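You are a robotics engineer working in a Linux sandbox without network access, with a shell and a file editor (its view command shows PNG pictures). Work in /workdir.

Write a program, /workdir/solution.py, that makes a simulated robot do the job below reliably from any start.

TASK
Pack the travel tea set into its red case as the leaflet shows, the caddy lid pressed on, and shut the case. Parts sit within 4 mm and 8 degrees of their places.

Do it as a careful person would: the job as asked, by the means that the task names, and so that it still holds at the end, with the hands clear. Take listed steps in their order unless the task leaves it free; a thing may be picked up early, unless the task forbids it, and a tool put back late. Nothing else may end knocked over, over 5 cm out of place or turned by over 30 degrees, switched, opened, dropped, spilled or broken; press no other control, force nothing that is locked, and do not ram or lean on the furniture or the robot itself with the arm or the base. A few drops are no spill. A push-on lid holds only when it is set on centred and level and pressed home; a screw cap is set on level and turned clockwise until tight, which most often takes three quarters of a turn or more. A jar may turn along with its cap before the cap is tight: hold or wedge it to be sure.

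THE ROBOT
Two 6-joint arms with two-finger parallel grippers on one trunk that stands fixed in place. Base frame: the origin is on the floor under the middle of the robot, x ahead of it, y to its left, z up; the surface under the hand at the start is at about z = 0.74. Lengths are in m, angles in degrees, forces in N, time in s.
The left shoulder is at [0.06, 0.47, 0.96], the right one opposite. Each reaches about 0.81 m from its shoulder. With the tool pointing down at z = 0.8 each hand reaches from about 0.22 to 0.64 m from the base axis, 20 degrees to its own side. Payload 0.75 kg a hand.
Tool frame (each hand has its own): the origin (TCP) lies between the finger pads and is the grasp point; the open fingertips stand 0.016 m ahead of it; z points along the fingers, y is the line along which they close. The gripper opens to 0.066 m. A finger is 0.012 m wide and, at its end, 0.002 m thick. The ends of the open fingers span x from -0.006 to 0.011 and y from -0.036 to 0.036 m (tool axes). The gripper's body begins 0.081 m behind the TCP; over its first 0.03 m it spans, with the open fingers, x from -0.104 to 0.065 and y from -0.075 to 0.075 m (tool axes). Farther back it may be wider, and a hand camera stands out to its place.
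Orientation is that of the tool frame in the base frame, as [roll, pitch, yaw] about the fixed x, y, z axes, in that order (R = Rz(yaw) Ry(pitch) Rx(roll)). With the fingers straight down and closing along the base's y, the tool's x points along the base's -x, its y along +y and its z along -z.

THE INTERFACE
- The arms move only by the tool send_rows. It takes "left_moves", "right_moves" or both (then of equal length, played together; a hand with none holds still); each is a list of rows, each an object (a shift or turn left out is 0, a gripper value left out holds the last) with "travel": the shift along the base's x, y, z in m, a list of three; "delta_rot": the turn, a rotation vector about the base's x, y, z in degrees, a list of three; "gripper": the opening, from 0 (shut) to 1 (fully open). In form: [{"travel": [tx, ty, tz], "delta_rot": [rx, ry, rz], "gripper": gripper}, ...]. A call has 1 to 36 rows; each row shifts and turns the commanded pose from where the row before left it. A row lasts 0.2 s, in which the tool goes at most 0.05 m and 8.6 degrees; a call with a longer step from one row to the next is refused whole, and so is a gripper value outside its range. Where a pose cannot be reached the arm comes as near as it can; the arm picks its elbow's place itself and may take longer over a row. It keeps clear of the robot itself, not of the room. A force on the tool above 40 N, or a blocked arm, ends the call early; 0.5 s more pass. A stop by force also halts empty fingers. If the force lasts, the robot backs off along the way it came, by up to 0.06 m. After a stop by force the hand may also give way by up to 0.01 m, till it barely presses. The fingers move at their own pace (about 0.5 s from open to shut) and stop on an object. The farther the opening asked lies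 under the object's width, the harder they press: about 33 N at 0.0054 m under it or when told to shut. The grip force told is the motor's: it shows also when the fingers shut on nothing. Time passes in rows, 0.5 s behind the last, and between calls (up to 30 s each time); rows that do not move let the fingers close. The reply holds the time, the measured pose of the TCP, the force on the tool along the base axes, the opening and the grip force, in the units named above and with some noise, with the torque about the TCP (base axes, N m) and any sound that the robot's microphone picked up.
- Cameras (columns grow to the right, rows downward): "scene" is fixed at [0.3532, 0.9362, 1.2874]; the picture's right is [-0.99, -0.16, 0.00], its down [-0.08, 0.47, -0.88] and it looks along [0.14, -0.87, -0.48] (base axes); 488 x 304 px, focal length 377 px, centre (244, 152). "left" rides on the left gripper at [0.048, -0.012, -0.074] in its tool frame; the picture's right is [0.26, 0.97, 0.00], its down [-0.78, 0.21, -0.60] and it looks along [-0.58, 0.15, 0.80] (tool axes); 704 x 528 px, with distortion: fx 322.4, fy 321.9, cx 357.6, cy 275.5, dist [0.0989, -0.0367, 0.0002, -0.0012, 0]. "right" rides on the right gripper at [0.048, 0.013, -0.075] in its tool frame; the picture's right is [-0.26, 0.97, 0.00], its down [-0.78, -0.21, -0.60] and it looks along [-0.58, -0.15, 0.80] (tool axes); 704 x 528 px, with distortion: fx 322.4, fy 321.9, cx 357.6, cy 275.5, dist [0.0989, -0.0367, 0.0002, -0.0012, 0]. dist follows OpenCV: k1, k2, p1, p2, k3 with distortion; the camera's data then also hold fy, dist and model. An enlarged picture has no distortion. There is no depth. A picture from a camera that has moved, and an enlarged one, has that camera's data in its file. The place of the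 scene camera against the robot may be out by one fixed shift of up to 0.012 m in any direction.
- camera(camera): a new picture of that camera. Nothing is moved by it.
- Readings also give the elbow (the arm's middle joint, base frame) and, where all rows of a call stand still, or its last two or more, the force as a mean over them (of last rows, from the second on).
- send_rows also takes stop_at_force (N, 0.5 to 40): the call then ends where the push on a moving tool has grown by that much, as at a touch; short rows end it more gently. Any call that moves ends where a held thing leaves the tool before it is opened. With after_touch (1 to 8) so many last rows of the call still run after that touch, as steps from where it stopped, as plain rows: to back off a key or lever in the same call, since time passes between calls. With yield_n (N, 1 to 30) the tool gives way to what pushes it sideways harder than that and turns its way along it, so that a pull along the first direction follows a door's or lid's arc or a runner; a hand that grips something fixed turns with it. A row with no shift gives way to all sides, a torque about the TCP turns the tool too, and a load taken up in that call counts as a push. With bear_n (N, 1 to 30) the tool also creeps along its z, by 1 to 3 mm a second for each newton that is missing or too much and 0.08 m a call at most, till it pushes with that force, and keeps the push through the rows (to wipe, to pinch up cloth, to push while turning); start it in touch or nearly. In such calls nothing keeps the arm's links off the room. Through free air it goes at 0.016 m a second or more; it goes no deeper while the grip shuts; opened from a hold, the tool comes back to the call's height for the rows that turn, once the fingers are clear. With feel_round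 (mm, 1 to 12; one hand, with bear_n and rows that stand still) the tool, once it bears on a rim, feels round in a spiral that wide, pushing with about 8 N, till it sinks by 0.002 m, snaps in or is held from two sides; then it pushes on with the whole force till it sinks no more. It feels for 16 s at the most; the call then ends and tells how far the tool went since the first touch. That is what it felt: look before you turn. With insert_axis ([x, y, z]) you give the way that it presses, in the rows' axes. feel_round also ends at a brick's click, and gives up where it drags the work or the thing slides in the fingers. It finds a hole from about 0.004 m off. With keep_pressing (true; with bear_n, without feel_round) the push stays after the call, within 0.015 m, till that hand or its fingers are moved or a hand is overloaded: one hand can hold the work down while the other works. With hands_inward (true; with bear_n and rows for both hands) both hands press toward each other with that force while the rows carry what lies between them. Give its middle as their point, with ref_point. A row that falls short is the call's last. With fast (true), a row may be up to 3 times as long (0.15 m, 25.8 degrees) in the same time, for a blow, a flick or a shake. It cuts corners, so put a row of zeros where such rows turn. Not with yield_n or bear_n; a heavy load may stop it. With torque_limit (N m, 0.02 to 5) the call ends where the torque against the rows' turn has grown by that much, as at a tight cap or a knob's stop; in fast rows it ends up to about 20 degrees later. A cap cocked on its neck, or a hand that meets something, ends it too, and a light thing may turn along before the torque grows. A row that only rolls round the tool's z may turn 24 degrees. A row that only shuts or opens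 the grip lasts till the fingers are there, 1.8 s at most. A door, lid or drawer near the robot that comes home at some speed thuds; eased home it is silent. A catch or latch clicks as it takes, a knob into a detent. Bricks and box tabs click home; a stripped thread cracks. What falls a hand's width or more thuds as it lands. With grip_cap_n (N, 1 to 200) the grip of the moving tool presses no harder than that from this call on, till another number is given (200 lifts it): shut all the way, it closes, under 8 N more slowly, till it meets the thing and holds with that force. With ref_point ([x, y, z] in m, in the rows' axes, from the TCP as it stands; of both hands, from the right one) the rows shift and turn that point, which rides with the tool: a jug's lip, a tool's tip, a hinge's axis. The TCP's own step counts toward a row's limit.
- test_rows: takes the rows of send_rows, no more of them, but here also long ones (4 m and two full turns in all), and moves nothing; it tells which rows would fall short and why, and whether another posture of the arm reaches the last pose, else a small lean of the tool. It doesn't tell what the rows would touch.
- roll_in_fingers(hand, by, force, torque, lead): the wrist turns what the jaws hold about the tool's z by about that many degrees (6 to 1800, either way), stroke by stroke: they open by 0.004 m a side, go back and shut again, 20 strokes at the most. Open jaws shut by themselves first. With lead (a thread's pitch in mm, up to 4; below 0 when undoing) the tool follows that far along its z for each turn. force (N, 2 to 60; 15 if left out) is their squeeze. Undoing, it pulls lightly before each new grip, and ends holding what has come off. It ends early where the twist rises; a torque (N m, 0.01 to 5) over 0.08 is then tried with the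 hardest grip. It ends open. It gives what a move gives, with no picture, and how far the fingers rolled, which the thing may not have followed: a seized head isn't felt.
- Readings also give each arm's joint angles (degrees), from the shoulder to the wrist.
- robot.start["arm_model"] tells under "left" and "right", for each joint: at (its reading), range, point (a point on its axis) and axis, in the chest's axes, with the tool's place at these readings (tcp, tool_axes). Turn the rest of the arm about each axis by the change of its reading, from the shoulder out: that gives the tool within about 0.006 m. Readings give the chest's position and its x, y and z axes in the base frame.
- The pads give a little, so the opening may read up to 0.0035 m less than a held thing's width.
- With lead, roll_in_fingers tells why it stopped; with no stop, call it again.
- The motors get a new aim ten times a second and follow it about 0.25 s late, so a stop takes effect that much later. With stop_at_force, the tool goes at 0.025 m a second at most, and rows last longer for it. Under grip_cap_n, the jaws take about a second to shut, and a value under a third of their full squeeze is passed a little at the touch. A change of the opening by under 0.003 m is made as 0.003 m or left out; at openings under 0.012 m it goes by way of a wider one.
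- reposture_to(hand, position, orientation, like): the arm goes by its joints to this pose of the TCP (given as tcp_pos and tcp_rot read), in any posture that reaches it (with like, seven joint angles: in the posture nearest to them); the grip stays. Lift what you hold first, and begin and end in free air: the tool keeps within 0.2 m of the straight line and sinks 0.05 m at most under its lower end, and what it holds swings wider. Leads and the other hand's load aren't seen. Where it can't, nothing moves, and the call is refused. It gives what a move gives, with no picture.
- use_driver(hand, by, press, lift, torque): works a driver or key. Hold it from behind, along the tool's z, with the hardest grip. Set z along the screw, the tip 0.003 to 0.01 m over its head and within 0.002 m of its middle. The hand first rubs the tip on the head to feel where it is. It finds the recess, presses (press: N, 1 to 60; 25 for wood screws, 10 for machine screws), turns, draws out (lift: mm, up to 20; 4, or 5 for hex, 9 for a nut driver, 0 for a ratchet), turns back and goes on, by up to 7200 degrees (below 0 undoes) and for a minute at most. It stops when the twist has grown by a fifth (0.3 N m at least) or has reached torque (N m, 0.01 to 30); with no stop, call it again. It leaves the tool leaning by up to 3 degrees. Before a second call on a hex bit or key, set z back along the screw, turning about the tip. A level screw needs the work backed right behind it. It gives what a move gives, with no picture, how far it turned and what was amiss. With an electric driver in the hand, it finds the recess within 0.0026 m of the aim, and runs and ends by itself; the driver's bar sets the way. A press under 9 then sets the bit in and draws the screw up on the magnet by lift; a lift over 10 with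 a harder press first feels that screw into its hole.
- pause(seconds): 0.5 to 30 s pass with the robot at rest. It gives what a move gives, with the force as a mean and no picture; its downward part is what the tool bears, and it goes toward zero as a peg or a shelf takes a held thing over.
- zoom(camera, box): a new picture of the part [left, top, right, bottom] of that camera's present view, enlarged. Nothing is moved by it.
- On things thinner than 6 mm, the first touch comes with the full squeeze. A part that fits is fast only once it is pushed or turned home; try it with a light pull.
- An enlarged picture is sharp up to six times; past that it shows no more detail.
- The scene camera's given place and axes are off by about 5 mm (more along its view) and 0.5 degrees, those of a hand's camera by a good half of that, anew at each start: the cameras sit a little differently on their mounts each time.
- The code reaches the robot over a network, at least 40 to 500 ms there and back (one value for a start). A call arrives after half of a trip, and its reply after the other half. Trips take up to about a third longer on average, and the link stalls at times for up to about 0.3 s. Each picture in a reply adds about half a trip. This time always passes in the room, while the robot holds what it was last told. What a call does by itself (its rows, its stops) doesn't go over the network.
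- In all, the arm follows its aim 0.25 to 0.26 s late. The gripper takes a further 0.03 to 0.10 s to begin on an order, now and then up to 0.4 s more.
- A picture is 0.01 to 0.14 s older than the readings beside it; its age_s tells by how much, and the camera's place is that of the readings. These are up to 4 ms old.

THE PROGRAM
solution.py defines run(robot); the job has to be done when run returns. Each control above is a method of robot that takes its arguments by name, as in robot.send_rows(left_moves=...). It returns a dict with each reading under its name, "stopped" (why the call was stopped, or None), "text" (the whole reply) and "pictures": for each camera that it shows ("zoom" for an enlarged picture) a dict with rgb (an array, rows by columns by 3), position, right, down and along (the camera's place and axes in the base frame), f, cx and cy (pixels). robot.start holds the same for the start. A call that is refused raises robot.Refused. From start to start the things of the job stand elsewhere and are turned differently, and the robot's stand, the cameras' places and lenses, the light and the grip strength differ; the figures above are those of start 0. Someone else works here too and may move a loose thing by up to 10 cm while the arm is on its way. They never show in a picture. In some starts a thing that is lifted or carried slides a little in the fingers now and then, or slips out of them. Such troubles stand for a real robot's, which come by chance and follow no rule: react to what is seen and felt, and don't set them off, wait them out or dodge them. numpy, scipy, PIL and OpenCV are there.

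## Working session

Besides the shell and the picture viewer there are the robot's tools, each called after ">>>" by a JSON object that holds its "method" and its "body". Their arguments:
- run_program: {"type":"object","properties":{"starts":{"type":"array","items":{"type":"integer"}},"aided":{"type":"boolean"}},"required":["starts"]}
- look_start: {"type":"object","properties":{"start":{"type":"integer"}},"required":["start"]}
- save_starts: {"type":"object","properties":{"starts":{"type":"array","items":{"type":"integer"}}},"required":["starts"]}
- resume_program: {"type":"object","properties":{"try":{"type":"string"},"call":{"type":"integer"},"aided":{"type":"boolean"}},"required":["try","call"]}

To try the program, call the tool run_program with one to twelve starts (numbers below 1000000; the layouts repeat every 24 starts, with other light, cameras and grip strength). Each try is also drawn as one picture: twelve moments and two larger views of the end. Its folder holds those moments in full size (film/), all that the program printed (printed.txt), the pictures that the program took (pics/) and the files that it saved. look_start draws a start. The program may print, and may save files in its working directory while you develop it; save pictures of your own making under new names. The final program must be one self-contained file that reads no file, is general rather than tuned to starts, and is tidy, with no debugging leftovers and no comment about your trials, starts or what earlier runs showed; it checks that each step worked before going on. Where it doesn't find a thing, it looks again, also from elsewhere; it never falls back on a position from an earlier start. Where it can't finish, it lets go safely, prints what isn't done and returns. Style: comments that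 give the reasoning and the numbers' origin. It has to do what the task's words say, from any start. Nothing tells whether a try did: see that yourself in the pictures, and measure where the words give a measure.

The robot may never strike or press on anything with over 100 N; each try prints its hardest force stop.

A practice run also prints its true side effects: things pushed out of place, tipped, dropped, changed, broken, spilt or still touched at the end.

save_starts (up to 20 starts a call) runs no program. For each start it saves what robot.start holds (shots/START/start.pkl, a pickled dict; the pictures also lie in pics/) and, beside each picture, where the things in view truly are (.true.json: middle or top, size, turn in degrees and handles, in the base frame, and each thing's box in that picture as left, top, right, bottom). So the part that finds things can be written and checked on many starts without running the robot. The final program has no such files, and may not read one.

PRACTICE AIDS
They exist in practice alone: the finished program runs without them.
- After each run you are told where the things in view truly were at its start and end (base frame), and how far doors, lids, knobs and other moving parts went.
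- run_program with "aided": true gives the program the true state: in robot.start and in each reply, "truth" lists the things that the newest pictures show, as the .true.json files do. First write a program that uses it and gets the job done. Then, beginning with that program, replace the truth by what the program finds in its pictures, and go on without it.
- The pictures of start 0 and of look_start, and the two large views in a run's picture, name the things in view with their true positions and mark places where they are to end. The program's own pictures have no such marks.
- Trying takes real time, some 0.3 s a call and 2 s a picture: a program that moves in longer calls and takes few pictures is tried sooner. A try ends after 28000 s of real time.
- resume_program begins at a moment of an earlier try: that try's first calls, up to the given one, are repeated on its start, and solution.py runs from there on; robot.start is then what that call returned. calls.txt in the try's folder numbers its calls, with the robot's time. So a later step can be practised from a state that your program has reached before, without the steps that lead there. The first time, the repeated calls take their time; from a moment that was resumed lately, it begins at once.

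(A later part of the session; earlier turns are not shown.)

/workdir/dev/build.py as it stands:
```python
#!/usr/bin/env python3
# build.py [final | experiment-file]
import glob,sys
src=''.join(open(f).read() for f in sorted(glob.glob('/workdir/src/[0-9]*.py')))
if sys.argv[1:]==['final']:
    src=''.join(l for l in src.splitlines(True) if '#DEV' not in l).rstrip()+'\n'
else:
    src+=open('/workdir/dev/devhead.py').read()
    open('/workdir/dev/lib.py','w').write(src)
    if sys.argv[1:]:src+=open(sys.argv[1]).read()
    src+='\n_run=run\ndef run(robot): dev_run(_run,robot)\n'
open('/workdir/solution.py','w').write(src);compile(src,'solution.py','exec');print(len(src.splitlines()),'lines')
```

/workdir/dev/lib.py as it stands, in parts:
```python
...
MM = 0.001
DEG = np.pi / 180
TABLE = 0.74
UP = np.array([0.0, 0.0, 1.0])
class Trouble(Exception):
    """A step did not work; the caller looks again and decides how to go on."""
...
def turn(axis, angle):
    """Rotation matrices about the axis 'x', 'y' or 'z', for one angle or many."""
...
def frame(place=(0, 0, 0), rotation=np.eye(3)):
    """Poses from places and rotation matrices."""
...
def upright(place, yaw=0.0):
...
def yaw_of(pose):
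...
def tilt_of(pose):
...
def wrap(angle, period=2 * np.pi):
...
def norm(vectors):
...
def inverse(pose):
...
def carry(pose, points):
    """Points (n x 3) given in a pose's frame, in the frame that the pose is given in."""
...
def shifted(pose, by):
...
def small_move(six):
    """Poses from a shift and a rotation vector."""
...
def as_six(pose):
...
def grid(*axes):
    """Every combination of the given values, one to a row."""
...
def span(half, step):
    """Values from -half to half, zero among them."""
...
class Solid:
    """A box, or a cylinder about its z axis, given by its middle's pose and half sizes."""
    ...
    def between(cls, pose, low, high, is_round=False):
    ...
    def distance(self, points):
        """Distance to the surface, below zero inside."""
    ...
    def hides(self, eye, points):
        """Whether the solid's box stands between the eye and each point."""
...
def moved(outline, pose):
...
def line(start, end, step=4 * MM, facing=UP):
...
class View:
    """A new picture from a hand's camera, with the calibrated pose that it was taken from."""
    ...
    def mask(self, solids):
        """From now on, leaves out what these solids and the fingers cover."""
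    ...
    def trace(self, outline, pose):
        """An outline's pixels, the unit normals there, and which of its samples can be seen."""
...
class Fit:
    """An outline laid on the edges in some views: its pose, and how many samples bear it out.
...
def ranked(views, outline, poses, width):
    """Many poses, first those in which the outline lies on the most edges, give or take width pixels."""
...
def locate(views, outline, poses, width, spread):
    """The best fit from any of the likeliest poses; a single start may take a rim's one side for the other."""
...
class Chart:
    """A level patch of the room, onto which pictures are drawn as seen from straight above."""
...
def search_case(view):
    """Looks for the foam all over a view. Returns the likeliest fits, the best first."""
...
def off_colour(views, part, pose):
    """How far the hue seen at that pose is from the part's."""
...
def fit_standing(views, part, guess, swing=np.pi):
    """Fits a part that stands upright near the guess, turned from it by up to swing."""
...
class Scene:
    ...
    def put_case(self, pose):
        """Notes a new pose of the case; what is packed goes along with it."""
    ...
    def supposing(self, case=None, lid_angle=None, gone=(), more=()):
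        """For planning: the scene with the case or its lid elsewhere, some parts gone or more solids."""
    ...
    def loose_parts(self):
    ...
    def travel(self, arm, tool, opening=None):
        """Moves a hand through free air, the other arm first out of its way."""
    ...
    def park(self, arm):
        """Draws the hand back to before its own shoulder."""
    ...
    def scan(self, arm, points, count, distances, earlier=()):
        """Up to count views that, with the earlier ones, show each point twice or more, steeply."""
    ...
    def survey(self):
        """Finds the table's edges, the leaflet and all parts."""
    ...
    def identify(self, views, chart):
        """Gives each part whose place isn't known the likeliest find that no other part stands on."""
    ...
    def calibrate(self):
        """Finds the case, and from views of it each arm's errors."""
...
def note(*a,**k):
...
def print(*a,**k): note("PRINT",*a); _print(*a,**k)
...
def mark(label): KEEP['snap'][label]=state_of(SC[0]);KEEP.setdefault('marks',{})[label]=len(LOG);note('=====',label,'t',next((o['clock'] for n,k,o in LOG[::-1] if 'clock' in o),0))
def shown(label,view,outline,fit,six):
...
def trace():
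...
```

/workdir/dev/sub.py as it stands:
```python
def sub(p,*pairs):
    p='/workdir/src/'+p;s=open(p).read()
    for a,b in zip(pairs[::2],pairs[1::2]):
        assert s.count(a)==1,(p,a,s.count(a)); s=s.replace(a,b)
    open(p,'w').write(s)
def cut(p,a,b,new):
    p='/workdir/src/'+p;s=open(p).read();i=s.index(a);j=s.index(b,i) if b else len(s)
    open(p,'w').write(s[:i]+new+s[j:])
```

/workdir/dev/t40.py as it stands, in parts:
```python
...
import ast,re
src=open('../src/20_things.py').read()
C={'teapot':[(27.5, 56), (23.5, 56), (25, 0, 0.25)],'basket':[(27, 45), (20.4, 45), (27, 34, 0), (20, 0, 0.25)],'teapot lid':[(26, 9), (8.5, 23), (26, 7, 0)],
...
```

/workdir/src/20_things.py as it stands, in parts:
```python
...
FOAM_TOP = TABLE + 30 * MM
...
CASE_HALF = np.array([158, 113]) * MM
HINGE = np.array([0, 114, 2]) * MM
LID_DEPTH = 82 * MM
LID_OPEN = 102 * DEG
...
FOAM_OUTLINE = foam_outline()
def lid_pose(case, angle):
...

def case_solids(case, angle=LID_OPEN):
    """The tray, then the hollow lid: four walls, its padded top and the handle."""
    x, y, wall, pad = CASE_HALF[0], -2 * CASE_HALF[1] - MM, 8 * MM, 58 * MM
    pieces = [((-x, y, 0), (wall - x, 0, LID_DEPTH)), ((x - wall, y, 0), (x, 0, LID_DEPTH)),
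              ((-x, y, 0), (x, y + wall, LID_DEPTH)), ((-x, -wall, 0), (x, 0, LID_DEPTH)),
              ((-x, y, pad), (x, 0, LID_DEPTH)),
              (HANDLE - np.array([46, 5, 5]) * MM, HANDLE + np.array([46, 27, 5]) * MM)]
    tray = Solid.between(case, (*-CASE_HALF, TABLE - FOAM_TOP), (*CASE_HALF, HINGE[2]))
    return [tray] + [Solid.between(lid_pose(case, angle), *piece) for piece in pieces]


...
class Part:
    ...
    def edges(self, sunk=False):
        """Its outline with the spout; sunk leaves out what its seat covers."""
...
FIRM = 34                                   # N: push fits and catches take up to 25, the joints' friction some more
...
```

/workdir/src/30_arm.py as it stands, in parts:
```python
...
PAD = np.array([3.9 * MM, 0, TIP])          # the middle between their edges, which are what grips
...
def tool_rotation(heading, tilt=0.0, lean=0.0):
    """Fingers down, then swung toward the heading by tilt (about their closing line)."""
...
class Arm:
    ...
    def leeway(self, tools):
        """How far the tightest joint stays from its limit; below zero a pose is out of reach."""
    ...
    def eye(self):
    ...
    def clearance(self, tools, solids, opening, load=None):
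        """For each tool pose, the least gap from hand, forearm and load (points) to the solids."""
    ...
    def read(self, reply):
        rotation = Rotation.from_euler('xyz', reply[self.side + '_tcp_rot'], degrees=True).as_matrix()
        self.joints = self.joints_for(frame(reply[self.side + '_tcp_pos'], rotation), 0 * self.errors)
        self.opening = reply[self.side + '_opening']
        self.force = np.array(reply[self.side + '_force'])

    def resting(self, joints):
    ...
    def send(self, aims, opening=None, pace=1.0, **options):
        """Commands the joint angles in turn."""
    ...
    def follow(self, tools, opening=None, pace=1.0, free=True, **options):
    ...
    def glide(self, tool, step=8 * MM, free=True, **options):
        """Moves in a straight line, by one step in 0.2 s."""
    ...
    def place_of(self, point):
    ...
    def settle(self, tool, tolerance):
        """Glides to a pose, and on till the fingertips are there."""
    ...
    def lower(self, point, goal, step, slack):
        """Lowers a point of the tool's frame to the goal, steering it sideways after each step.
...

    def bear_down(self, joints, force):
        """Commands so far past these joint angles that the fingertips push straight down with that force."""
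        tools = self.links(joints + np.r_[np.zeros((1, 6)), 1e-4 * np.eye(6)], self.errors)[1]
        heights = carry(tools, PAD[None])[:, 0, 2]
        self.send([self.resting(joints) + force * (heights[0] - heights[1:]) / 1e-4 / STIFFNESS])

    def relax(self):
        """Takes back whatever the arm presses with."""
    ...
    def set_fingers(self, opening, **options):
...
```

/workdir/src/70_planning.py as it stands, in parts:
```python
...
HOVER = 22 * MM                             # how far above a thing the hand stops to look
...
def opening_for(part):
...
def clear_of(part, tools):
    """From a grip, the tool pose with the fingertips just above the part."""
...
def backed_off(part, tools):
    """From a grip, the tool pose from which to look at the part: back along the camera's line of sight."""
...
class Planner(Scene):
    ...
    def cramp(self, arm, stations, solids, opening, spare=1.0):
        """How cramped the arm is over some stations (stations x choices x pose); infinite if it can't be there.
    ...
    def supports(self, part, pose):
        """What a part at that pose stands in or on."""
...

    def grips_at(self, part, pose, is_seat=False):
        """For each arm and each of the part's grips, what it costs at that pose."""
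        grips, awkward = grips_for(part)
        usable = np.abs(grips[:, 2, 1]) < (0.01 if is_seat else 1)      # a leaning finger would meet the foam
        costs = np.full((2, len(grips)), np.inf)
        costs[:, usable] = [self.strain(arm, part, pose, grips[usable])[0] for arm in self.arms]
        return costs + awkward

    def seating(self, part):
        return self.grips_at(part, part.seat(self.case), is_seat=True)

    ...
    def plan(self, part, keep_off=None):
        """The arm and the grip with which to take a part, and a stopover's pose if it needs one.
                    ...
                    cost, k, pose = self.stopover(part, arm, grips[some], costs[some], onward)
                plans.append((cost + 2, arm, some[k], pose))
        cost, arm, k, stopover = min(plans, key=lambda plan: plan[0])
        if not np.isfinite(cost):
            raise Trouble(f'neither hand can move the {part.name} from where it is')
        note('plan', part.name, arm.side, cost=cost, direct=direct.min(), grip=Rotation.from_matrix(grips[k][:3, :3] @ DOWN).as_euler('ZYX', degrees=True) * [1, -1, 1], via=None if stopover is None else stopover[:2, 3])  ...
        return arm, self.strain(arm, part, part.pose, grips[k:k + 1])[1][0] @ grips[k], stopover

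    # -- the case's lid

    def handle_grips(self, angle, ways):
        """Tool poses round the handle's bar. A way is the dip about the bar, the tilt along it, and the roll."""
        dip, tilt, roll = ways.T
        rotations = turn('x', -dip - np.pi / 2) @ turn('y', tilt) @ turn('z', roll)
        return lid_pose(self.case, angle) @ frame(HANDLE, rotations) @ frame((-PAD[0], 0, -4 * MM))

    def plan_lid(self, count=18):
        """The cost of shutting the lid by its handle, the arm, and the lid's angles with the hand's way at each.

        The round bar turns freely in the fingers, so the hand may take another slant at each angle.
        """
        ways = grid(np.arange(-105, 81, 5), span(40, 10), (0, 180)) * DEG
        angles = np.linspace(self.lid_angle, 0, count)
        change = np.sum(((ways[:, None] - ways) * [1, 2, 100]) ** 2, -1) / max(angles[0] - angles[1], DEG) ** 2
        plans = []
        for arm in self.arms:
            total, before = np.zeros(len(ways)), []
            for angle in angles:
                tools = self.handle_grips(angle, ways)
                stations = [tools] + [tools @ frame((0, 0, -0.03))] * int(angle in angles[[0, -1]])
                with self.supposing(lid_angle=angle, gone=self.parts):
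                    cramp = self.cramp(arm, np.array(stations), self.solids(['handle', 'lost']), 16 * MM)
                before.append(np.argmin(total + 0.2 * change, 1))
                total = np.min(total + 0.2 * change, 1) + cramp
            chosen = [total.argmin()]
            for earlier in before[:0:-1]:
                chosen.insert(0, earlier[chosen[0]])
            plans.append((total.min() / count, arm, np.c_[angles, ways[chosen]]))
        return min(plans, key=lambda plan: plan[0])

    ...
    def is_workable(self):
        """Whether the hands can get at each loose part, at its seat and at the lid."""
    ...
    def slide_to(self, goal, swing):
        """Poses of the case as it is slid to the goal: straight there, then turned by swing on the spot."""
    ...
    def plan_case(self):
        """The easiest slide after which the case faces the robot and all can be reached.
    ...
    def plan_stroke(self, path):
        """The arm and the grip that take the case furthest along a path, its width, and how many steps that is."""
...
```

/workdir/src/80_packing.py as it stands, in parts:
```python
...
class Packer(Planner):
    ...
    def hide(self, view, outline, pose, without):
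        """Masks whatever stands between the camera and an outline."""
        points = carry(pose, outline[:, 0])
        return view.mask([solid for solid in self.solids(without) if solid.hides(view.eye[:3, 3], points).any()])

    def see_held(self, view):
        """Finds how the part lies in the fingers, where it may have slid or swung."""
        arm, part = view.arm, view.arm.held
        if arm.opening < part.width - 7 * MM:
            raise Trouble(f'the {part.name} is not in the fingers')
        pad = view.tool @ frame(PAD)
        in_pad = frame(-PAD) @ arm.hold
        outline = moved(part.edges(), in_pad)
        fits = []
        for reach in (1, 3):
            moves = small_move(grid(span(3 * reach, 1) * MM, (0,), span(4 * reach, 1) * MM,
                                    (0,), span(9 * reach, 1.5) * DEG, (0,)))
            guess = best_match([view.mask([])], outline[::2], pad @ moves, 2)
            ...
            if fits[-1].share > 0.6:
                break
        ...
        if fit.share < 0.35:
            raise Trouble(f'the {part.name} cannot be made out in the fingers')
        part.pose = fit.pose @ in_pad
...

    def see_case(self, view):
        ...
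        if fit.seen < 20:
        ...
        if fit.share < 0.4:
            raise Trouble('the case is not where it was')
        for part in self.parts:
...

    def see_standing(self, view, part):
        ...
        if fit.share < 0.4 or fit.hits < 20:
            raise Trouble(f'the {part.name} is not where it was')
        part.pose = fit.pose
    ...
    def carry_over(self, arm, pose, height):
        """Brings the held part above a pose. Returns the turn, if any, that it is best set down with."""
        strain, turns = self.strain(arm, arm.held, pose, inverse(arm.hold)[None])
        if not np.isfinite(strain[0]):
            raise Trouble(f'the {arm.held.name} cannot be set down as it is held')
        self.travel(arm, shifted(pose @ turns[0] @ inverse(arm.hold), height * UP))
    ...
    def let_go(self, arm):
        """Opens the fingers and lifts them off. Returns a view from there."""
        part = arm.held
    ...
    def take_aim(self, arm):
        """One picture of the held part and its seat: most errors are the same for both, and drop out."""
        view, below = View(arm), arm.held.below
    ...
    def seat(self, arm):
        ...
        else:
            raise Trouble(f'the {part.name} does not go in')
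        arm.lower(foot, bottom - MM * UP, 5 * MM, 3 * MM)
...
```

```bash
cd /workdir/dev && python3 - <<'E'
from sub import *
sub('70_planning.py',"ways = grid(np.arange(-105, 81, 5), span(40, 10), (0, 180)) * DEG","ways = grid(span(80, 5), span(40, 10), (0, 180)) * DEG",
"""    def grips_at(self, part, pose, is_seat=False):""","""    def grips_at(self, part, pose):""",
"""        usable = np.abs(grips[:, 2, 1]) < (0.01 if is_seat else 1)      # a leaning finger would meet the foam
""","""        usable = np.abs(grips[:, 2, 1]) < (0.01 if self.supports(part, pose) else 1)    # no leaning on the foam
""",
"return self.grips_at(part, part.seat(self.case), is_seat=True)","return self.grips_at(part, part.seat(self.case))",
"""    # -- the case's lid
""",'''    def plan_push(self, places, without):
        """The arm and the tool pose with which shut fingers bear on one of the places, and their point that does."""
        number, heading, tilt = grid(range(len(places)), np.arange(0, 360, 15) * DEG, np.arange(0, 50, 5) * DEG).T
        tips = PAD + np.outer(tilt > 0, (5 * MM, 0, 0))         # tilted, the fingertips touch with their lower end
        tools = frame(places[number.astype(int)], tool_rotation(heading, tilt)) @ frame(-tips)
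        stations = np.array([tools, shifted(tools, HOVER * UP)])
        costs = np.array([self.cramp(arm, stations, self.solids(without), 0) + (tilt / (20 * DEG)) ** 2
                          + (arm is not self.busy) for arm in self.arms])
        who, k = np.unravel_index(costs.argmin(), costs.shape)
        if not np.isfinite(costs[who, k]):
            raise Trouble('neither hand can press there')
        return self.arms[who], tools[k], tips[k]

    # -- the case's lid
''')
sub('30_arm.py',"""        self.force = np.array(reply[self.side + '_force'])
""","""        self.squeeze = reply[self.side + '_finger_force']
        self.force = np.array(reply[self.side + '_force'])  #DEV
""")
sub('20_things.py','''def case_solids(case''','''def lid_outline():
    """The twelve edges of the lid, each facing the way of either side that it bounds."""
    half = np.r_[CASE_HALF, LID_DEPTH / 2]
    middle, axes = np.array([0, -HINGE[1], half[2]]), np.diag(half)
    return np.concatenate([line(middle + one * axes[i] + other * axes[j] - axes[3 - i - j],
                                middle + one * axes[i] + other * axes[j] + axes[3 - i - j], 12 * MM, one * axes[i])
                           for i in range(3) for j in range(3) if i != j for one in (-1, 1) for other in (-1, 1)])


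def case_solids(case''')
E
cat > /workdir/src/80_watching.py <<'E'


# ---------------------------------------------------------------- seeing things again

class Watcher(Planner):
    """Keeps the scene up to date, as things slide, fall or are moved by someone else."""

    def hide(self, view, outline, pose, without):
        """Masks whatever stands between the camera and an outline."""
        points = carry(pose, outline[:, 0]) + 3 * MM * UP       # clear of what it stands on
        return view.mask([solid for solid in self.solids(without + ['lost'])
                          if solid.hides(view.eye[:3, 3], points).any()])

    def nearest_first(self, place):
        """The arms, first the one that more easily looks at a place."""
        return sorted(self.arms, key=lambda arm: norm(place - arm.shoulder) - 0.15 * (arm is self.busy))

    # -- the case

    def fit_case(self, view):
        self.hide(view, FOAM_OUTLINE, self.case, ['tray'])
        return Fit([view], FOAM_OUTLINE, self.case, [3 * MM, 3 * MM, 0.5 * MM, 0.1 * DEG, 0.1 * DEG, DEG],
                   (12, 8, 5, 3, 2), signed=True)

    def see_case(self, view):
        """Finds the foam as this camera sees it from here, if it shows at all."""
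        fit = self.fit_case(view)
        shown('case', view, FOAM_OUTLINE, fit, as_six(inverse(self.case) @ fit.pose))  #DEV
        if fit.seen >= 20:
            if fit.share < 0.4:
                raise Trouble('the case is not where it was')
            self.put_case(fit.pose)

    def find_case_again(self):
        """Looks at the whole case from some way off, for where it stands and how far its lid is open."""
        for arm in self.nearest_first(self.case[:3, 3]) * 3:
            for view in self.scan(arm, carry(self.case, FOAM_OUTLINE[::4, 0]), 1, (0.25, 0.45)):
                fits = [self.fit_case(view)]
                for guess in search_case(view.mask([]))[:4] if fits[0].share < 0.7 else []:
                    with self.supposing(case=upright((*guess.pose[:2, 3], FOAM_TOP), yaw_of(guess.pose))):
                        fits.append(self.fit_case(view))
                fit = max(fits, key=lambda fit: fit.hits)
                shown('case', view, FOAM_OUTLINE, fit, as_six(inverse(self.case) @ fit.pose))  #DEV
                if fit.hits > 30 and fit.share > 0.55:
                    return self.put_case(fit.pose)
        raise Trouble('the case cannot be made out')

    def see_lid(self):
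        """Finds how far the lid is open."""
        outline, angles = lid_outline(), np.arange(0, LID_OPEN + DEG, DEG)
        points = carry(lid_pose(self.case, self.lid_angle), outline[::5, 0]) + 0.02 * UP
        views = [view.mask([]) for view in self.scan(self.busy, points, 2, (0.25, 0.45))]
        if not views:
            raise Trouble('the lid cannot be seen')
        lid = inverse(self.case) @ ranked(views, outline, lid_pose(self.case, angles), 3)[0]
        self.lid_angle = tilt_of(lid)
        note('lid at', self.lid_angle / DEG)  #DEV

    # -- the parts

    def lose(self, part):
        """Notes that a part is not where it was. Returns the trouble that this is."""
        part.lost_at, part.pose, part.packed = np.r_[part.pose[:2, 3], TABLE], None, False
        return Trouble(f'the {part.name} is not where it was')

    def feel_held(self, arm):
        """The pads give by up to 3.5 mm; fingers that have shut twice as far are empty."""
        part = arm.held
        part.pose = arm.tool @ arm.hold
        if arm.opening < part.width - 7 * MM:
            arm.held = None
            raise self.lose(part)

    def see_held(self, view):
        """Finds how the part lies in the fingers, where it may have slid or swung. Tells whether it could."""
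        arm, part = view.arm, view.arm.held
        self.feel_held(arm)
        pad = view.tool @ frame(PAD)
        in_pad = frame(-PAD) @ arm.hold
        outline = moved(part.edges(), in_pad)
        fits = []
        for reach in (1, 3):
            moves = small_move(grid(span(3 * reach, 1) * MM, (0,), span(4 * reach, 1) * MM,
                                    (0,), span(9 * reach, 1.5) * DEG, (0,)))
            fits.append(locate([view.mask([])], outline, pad @ moves, 2, [2 * MM] * 3 + [2 * DEG, 5 * DEG, 2 * DEG]))
            if fits[-1].share > 0.6:
                break
        fit = max(fits, key=lambda fit: fit.hits)
        shown('held', view, outline, fit, as_six(inverse(pad) @ fit.pose))  #DEV
        if fit.share > 0.35:
            part.pose = fit.pose @ in_pad
            arm.hold = inverse(view.tool) @ part.pose
        return fit.share > 0.35

    def fit_seated(self, views, part, spread):
        """Fits a part that is in or near its seat."""
        outline = part.edges(sunk=True)
        for view in views:
            self.hide(view, outline, part.pose, [part] + self.supports(part, part.pose))
        shifts = span(2 * spread, MM)
        guess = ranked(views, outline[::2], part.pose @ frame(grid(shifts, shifts, shifts)), 1.5)[0]
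        fit = Fit(views, outline, guess, [spread] * 3 + [spread / 0.06] * 3, (3, 2, 2))
        shown(part.name, views[0], outline, fit, as_six(inverse(part.seat(self.case)) @ fit.pose))  #DEV
        return fit

    def see_part(self, views, part):
        """Finds a part near where it was."""
        if self.supports(part, part.pose):
            fit = self.fit_seated(views, part, 2 * MM)
        else:
            fit = fit_standing([self.hide(view, part.outline, part.pose, [part]) for view in views],
                               part, part.pose, 12 * DEG)
            shown(part.name, views[0], part.edges(), fit, as_six(inverse(part.pose) @ fit.pose))  #DEV
        # A part that is there bears out over half of its outline, the wood's grain about a third.
        if fit.share < 0.45 or off_colour(views, part, fit.pose) > 0.28:
            note('hue', off_colour(views, part, fit.pose))  #DEV
            raise self.lose(part)
        part.pose = fit.pose

    def review(self, view):
        """Checks the loose parts that a view shows well, since any of them may have been moved."""
        for part in self.loose_parts():
            ray = view.eye[:3, 3] - part.pose[:3, 3] - part.height * UP
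            if norm(ray) < 0.3 and ray[2] > 0.4 * norm(ray):
                if self.hide(view, part.outline, part.pose, [part]).trace(part.outline, part.pose)[2].mean() > 0.4:
                    self.see_part([view], part)

    def find_lost(self):
        """Looks for the parts that have gone, round about where they were and then ever further."""
        for radius in (0.14, 0.14, 0.3, 0.3, 1.0):
            lost = [part for part in self.parts if part.pose is None]
            if not lost:
                return
            middle = lost[0].lost_at
            points = middle + grid(span(radius, 0.02), span(radius, 0.02), (0.03,))
            points = points[(norm(points - middle) < radius) & (self.table.distance(points) < 0)]
            arms = self.nearest_first(middle)[:1 if radius < 0.2 else 2]
            views = [view for arm in arms for view in self.scan(arm, points, 3 if radius < 1 else 7, (0.2, 0.4))]
            if views:
                self.identify(views, Chart(points.min(0) - 0.08, points.max(0) + 0.08, 1.5 * MM))
        if lost[0].pose is None:
            raise Trouble(f'the {lost[0].name} is nowhere to be seen')
E
git -C /workdir status >/dev/null 2>&1 || echo nogit
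rm /workdir/src/80_packing.py
cat > /workdir/src/90_packing.py <<'E'


# ---------------------------------------------------------------- packing

class Packer(Watcher):
    """Does the job, looking before and after each step."""

    # -- taking and leaving

    def reach_down(self, arm, tool):
        """Lowers the open fingers round what they are to grip."""
        left = arm.lower(PAD, carry(tool, PAD[None])[0], 7 * MM, 20 * MM)
        arm.relax()
        if left > 3 * MM:
            raise Trouble('something is in the way of the fingers')

    def take(self, arm, part, grip):
        self.travel(arm, backed_off(part, part.pose @ grip), opening_for(part))
        view = View(arm)
        self.see_part([view], part)
        self.review(view)
        arm.settle(clear_of(part, part.pose @ grip), 3 * MM)
        self.reach_down(arm, part.pose @ grip)
        self.see_part([View(arm)], part)
        arm.set_fingers(part.width - 10 * MM)           # far enough under its width for the full squeeze
        note('opening', arm.opening / MM, 'width', part.width / MM)  #DEV
        arm.held, arm.hold = part, inverse(arm.tool) @ part.pose
        arm.hold[1, 3] -= carry(arm.hold, np.array([(part.balance, 0, part.grip_z)]))[0, 1]    # the fingers centre it
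        arm.settle(shifted(arm.tool, (HOVER + part.depth * bool(self.supports(part, part.pose))) * UP), 6 * MM)
        self.see_held(View(arm))

    def carry_over(self, arm, pose, height):
        """Brings the held part above a pose. Returns the turn, if any, that it is best set down with."""
        strain, turns = self.strain(arm, arm.held, pose, inverse(arm.hold)[None], spare=0)
        if not np.isfinite(strain[0]):
            raise Trouble(f'the {arm.held.name} cannot be set down as it is held')
        self.travel(arm, shifted(pose @ turns[0] @ inverse(arm.hold), height * UP))
        return turns[0]

    def let_go(self, arm):
        """Opens the fingers and lifts them off. Returns a view from there."""
        part = arm.held
        arm.relax()
        part.pose, arm.held = arm.tool @ arm.hold, None
        arm.set_fingers(opening_for(part))
        gripping = arm.tool
        arm.settle(clear_of(part, gripping), 5 * MM)
        arm.glide(backed_off(part, gripping))
        return View(arm)

    def set_aside(self, arm, pose):
        part = arm.held
        pose = pose @ self.carry_over(arm, pose, HOVER)
        view = View(arm)
        self.see_held(view)
        self.review(view)
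        arm.settle(shifted(pose @ inverse(arm.hold), HOVER / 2 * UP), 3 * MM)
        arm.touch_down(arm.hold[:3, 3], pose[:3, 3])
        note('aside', ((arm.tool @ arm.hold)[:3, 3] - pose[:3, 3]) / MM)  #DEV
        view = self.let_go(arm)
        part.pose = upright((*part.pose[:2, 3], TABLE), yaw_of(part.pose))
        self.see_part([view], part)

    def put_down(self, arm):
        """Sets the held part on the table, at a place from which it can be taken afresh."""
        pose = self.stopover(arm.held, arm, inverse(arm.hold)[None], np.zeros(1), self.seating(arm.held))[2]
        if pose is None:
            raise Trouble(f'there is no place to put the {arm.held.name} down')
        self.set_aside(arm, pose)

    # -- seating

    def take_aim(self, arm):
        """One picture of the held part and its seat: most errors are the same for both, and drop out."""
        view, part = View(arm), arm.held
        if not self.see_held(view):
            raise Trouble(f'the {part.name} cannot be made out in the fingers')
        self.see_case(view)
        if part.below is not None:
            fit = self.fit_seated([view], part.below, 0.5 * MM)
            if fit.hits > 25 and fit.share > 0.5:
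                part.below.pose = fit.pose

    def seat(self, arm):
        part = arm.held
        spin = self.carry_over(arm, part.seat(self.case), part.depth + HOVER)

        def tool_at(height):
            return shifted(part.seat(self.case) @ spin @ inverse(arm.hold), height * UP)

        for attempt in range(10):
            self.take_aim(arm)
            arm.settle(tool_at(part.depth + HOVER / 2), 3 * MM)
            # If it keeps landing on the rim, the aim itself may be off: it is then varied, along a spiral.
            varied = turn('z', 2.4 * attempt) @ (0.15 * MM * max(attempt - 1, 0), 0, 0)
            foot, bottom = arm.hold[:3, 3], part.seat(self.case)[:3, 3] + varied
            arm.lower(foot, bottom + (part.depth + 2.5 * MM) * UP, 3 * MM, 20 * MM)
            if arm.lower(foot, bottom + (part.depth - 3 * MM) * UP, 1.5 * MM, 5 * MM) < 1.2 * MM:
                break
            arm.settle(tool_at(part.depth + HOVER), 5 * MM)
        else:
            raise Trouble(f'the {part.name} does not go in')
        arm.lower(foot, bottom - MM * UP, 5 * MM, 3 * MM)
        view = self.let_go(arm)
        self.see_case(view)
        part.pose = part.seat(self.case) @ spin
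        self.see_part([view], part)

    def sits_well(self, part):
        """The job allows 4 mm and 8 degrees; a quarter of that is left for the error of seeing."""
        off = inverse(part.seat(self.case)) @ part.pose
        middle = part.height / 2 * UP
        twist = wrap(yaw_of(off), part.period) if part.period else 0
        return norm(carry(off, middle[None]) - middle)[0] < 3 * MM and np.hypot(tilt_of(off), twist) < 6 * DEG

    def press(self, places, without, force):
        """Presses on one of the places with shut fingers, harder and harder until something snaps in.

        Returns whether it did, and how far above the place the fingertips were then.
        """
        arm, tool, tip = self.plan_push(places, without)
        place = carry(tool, tip[None])[0]
        self.travel(arm, shifted(tool, HOVER * UP), 0)
        arm.settle(shifted(tool, HOVER / 2 * UP), 3 * MM)
        arm.touch_down(tip, place)
        touching = arm.joints
        for push in np.arange(force, 4, -4)[::-1]:
            if self.heard_catch():
                break
            arm.bear_down(touching, push)
            note('  push', push, arm.force, (arm.place_of(tip) - place) / MM)  #DEV
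        height = (arm.place_of(tip) - place)[2]
        arm.relax()
        arm.glide(shifted(tool, 2 * HOVER * UP))
        return self.heard_catch(), height

    def heard_catch(self):
        return any(sound in arm.heard for arm in self.arms for sound in ('snap', 'click'))

    def listen_afresh(self):
        for arm in self.arms:
            arm.heard = ''

    def pack(self, part):
        for _ in range(4):
            if self.sits_well(part):
                break
            arm, grip, stopover = self.plan(part)
            self.take(arm, part, grip)
            self.listen_afresh()
            if stopover is None:
                self.seat(arm)
            else:
                self.set_aside(arm, stopover)
        if part.push and self.sits_well(part):
            snapped, _ = self.press(carry(part.pose, part.height * UP[None]), [part], part.push)
            view = View(self.busy)
            self.see_case(view)
            self.see_part([view], part)
            if part.push == FIRM and not snapped:
                raise Trouble(f'the {part.name} has not snapped on')
        if not self.sits_well(part):
            raise Trouble(f'the {part.name} does not sit in its place')
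        part.packed = True

    def sort_cups(self):
        """The cups are alike, so each is to go to the hole on its own side."""
        cups = [part for part in self.loose_parts() if part.kind == 'cup']
        for cup, pose in zip(cups, sorted((cup.pose for cup in cups), key=lambda pose: (inverse(self.case) @ pose)[0, 3])):
            cup.pose = pose

    def inspect(self):
        """Looks at all that can still be seen in the case, and packs again what has left its place."""
        tops = [part for part in self.parts if all(other.below is not part for other in self.parts)]
        for part in tops:
            if not part.packed:
                self.pack(part)
        points = np.concatenate([carry(part.pose, part.outline[::12, 0]) for part in tops])
        views = self.scan(self.nearest_first(self.case[:3, 3])[0], points, 3, (0.18, 0.3))
        if not views:
            raise Trouble('the packed case cannot be seen')
        for part in tops:
            self.see_part(views, part)
            part.packed = self.sits_well(part)
            if not part.packed:
                raise Trouble(f'the {part.name} has left its place')

    # -- the case

    def stroke(self, path):
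        """Pinches the foam and slides the case some way along a path. Returns the rest of the path."""
        arm, grip, width, steps = self.plan_stroke(path)
        self.travel(arm, shifted(self.case @ grip, 0.04 * UP), width + 14 * MM)
        view = View(arm)
        self.see_case(view)
        self.review(view)
        arm.settle(shifted(self.case @ grip, 0.02 * UP), 3 * MM)
        self.reach_down(arm, self.case @ grip)
        arm.set_fingers(width - 10 * MM)
        note('pinch', arm.opening / MM, width / MM)  #DEV
        hold, trim = inverse(arm.tool) @ self.case, arm.trim
        try:
            for case in path[:steps]:
                arm.follow(shifted(case @ inverse(hold), MM * UP), pace=0.3)
                # The trim makes up for the case's drag, but must not build up against the table.
                arm.trim = trim + 0.8 * (arm.trim - trim)
                note('  slid', as_six(inverse(case) @ arm.tool @ hold) / ([MM] * 3 + [DEG] * 3), arm.force, arm.opening / MM)  #DEV
        finally:
            arm.trim, case = trim, arm.tool @ hold
            self.put_case(upright((*case[:2, 3], FOAM_TOP), yaw_of(case)))
        arm.relax()
        arm.set_fingers(width + 14 * MM)
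        arm.settle(shifted(arm.tool, 0.04 * UP), 6 * MM)
        self.find_case_again()
        return path[steps:]

    def place_case(self):
        """Slides the case to where the hands can work in it, unless they can as it stands."""
        for _ in range(3):
            if self.is_workable():
                return
            goal, swing, parts = self.plan_case()
            path = self.slide_to(goal, swing)
            # What the tray and the open lid sweep over, with 2 cm to spare.
            swept = [Solid.between(case, (-0.18, -0.135, -0.03), (0.18, 0.23, 0.03)) for case in path[::-3]]
            for part in parts:
                arm, grip, stopover = self.plan(part, swept + case_solids(goal))
                self.take(arm, part, grip)
                self.set_aside(arm, stopover)
            while len(path):
                path = self.stroke(path)

    def lower_lid(self):
        """Leads the lid down by its handle, held so lightly that the bar turns in the fingers."""
        cost, arm, rows = self.plan_lid()
        if not np.isfinite(cost):
            raise Trouble('neither hand can reach the handle')
        note('lid', arm.side, cost, rows[::4].ravel() / DEG)  #DEV
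        tools = np.concatenate([self.handle_grips(row[0], row[None, 1:]) for row in rows])
        back = frame((0, 0, -0.03))
        self.travel(arm, tools[0] @ back, 24 * MM)
        arm.settle(tools[0], 2 * MM)
        arm.send([arm.aim] * 6, 0, grip_cap_n=8)
        for tool, angle in zip(tools[1:], rows[1:, 0]):
            if not 6 * MM < arm.opening < 15 * MM:          # the bar is 10 mm thick
                raise Trouble('the handle is not in the fingers')
            arm.follow(tool, pace=0.3 if angle > 10 * DEG else 0.1, free=False)
            self.lid_angle = angle
            note('  lid', angle / DEG, (arm.place_of(PAD) - carry(tool, PAD[None])[0]) / MM, arm.force, arm.opening / MM)  #DEV
        arm.relax()
        arm.set_fingers(20 * MM, grip_cap_n=200)
        arm.glide(arm.tool @ back)

    def shut(self):
        if self.lid_angle > 4 * DEG:
            self.listen_afresh()
            self.lower_lid()
        near_front = grid(span(60, 30) * MM, (-85 * MM,), (HINGE[2] + LID_DEPTH,))
        caught, height = self.press(carry(self.case, near_front), ['lid'], FIRM)
        note('shut', caught, height / MM)  #DEV
        if not caught and height > 3 * MM:
            raise Trouble('the lid does not go down')

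    # -- going on after trouble

    def withdraw(self, arm):
        """Frees the hand from whatever it was at: straight up, or back along the fingers if there is more room."""
        arm.relax()
        if arm.held:
            with contextlib.suppress(Trouble):
                self.feel_held(arm)
        if not arm.held and arm.squeeze > 3:
            arm.set_fingers(arm.opening + 13 * MM, grip_cap_n=200)
        steps = grid((0,), (0,), np.arange(0.01, 0.051, 0.01))
        ways = [shifted(arm.tool, steps), arm.tool @ frame(-steps)][:1 if arm.held else 2]
        ways = [way[np.minimum.accumulate(arm.leeway(way)) > -3 * DEG] for way in ways]
        solids = self.solids([arm.held, 'lost'])
        rooms = [min(arm.clearance(way, solids, arm.opening).min(), 2 * MM) if len(way) else -1 for way in ways]
        if max(rooms) > -1:
            arm.follow(ways[np.argmax(rooms)])

    def regroup(self):
        """After trouble nothing is taken for granted: the hand is freed, and the things are seen afresh."""
        self.withdraw(self.busy)
        if self.lid_angle < LID_OPEN:
            self.see_lid()
        else:
            self.find_case_again()
        self.find_lost()
        for arm in self.arms:
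            if arm.held:
                self.put_down(arm)

    def insist(self, step, *things):
        for attempt in range(7):
            try:
                if attempt:
                    self.regroup()
                mark(' '.join([step.__name__] + [thing.name for thing in things]) + "'" * attempt)  #DEV
                return step(*things)
            except Trouble as trouble:
                print('Trouble:', trouble)
        raise Trouble('no way on was found')

    def do_job(self):
        self.calibrate()
        self.survey()
        self.insist(self.place_case)
        self.sort_cups()
        for part in self.parts:
            self.insist(self.pack, part)
        self.insist(self.inspect)
        self.insist(self.shut)

    def clear_hands(self):
        for arm in sorted(self.arms, key=lambda arm: arm is not self.busy):
            try:
                if arm.held:
                    self.put_down(arm)
                self.park(arm)
            except Trouble as trouble:
                print(f'The {arm.side} hand stays where it is:', trouble)


def run(robot):
    packer = Packer(robot)
    try:
        packer.do_job()
        print('The tea set is packed and the case is shut.')
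    except Trouble as trouble:
        unpacked = [part.name for part in packer.parts if not part.packed]
        print(f'Not done, as {trouble}. The case is not shut. Not packed:', ', '.join(unpacked) or 'nothing')
        with contextlib.suppress(Trouble):
            packer.withdraw(packer.busy)
    packer.clear_hands()
E
python3 - <<'E'
import sys;sys.path.insert(0,'/workdir/dev')
from sub import *
sub('30_arm.py','''    def bear_down(self''','''    def touch_down(self, point, goal):
        """Lowers a point of the tool's frame until it bears on something at about the goal."""
        self.lower(point, goal + 2 * MM * UP, 4 * MM, 16 * MM)
        self.lower(point, goal - 3 * MM * UP, 1.5 * MM, 2 * MM)

    def bear_down(self''')
E
python3 build.py
```

```text
nogit
2191 lines
```

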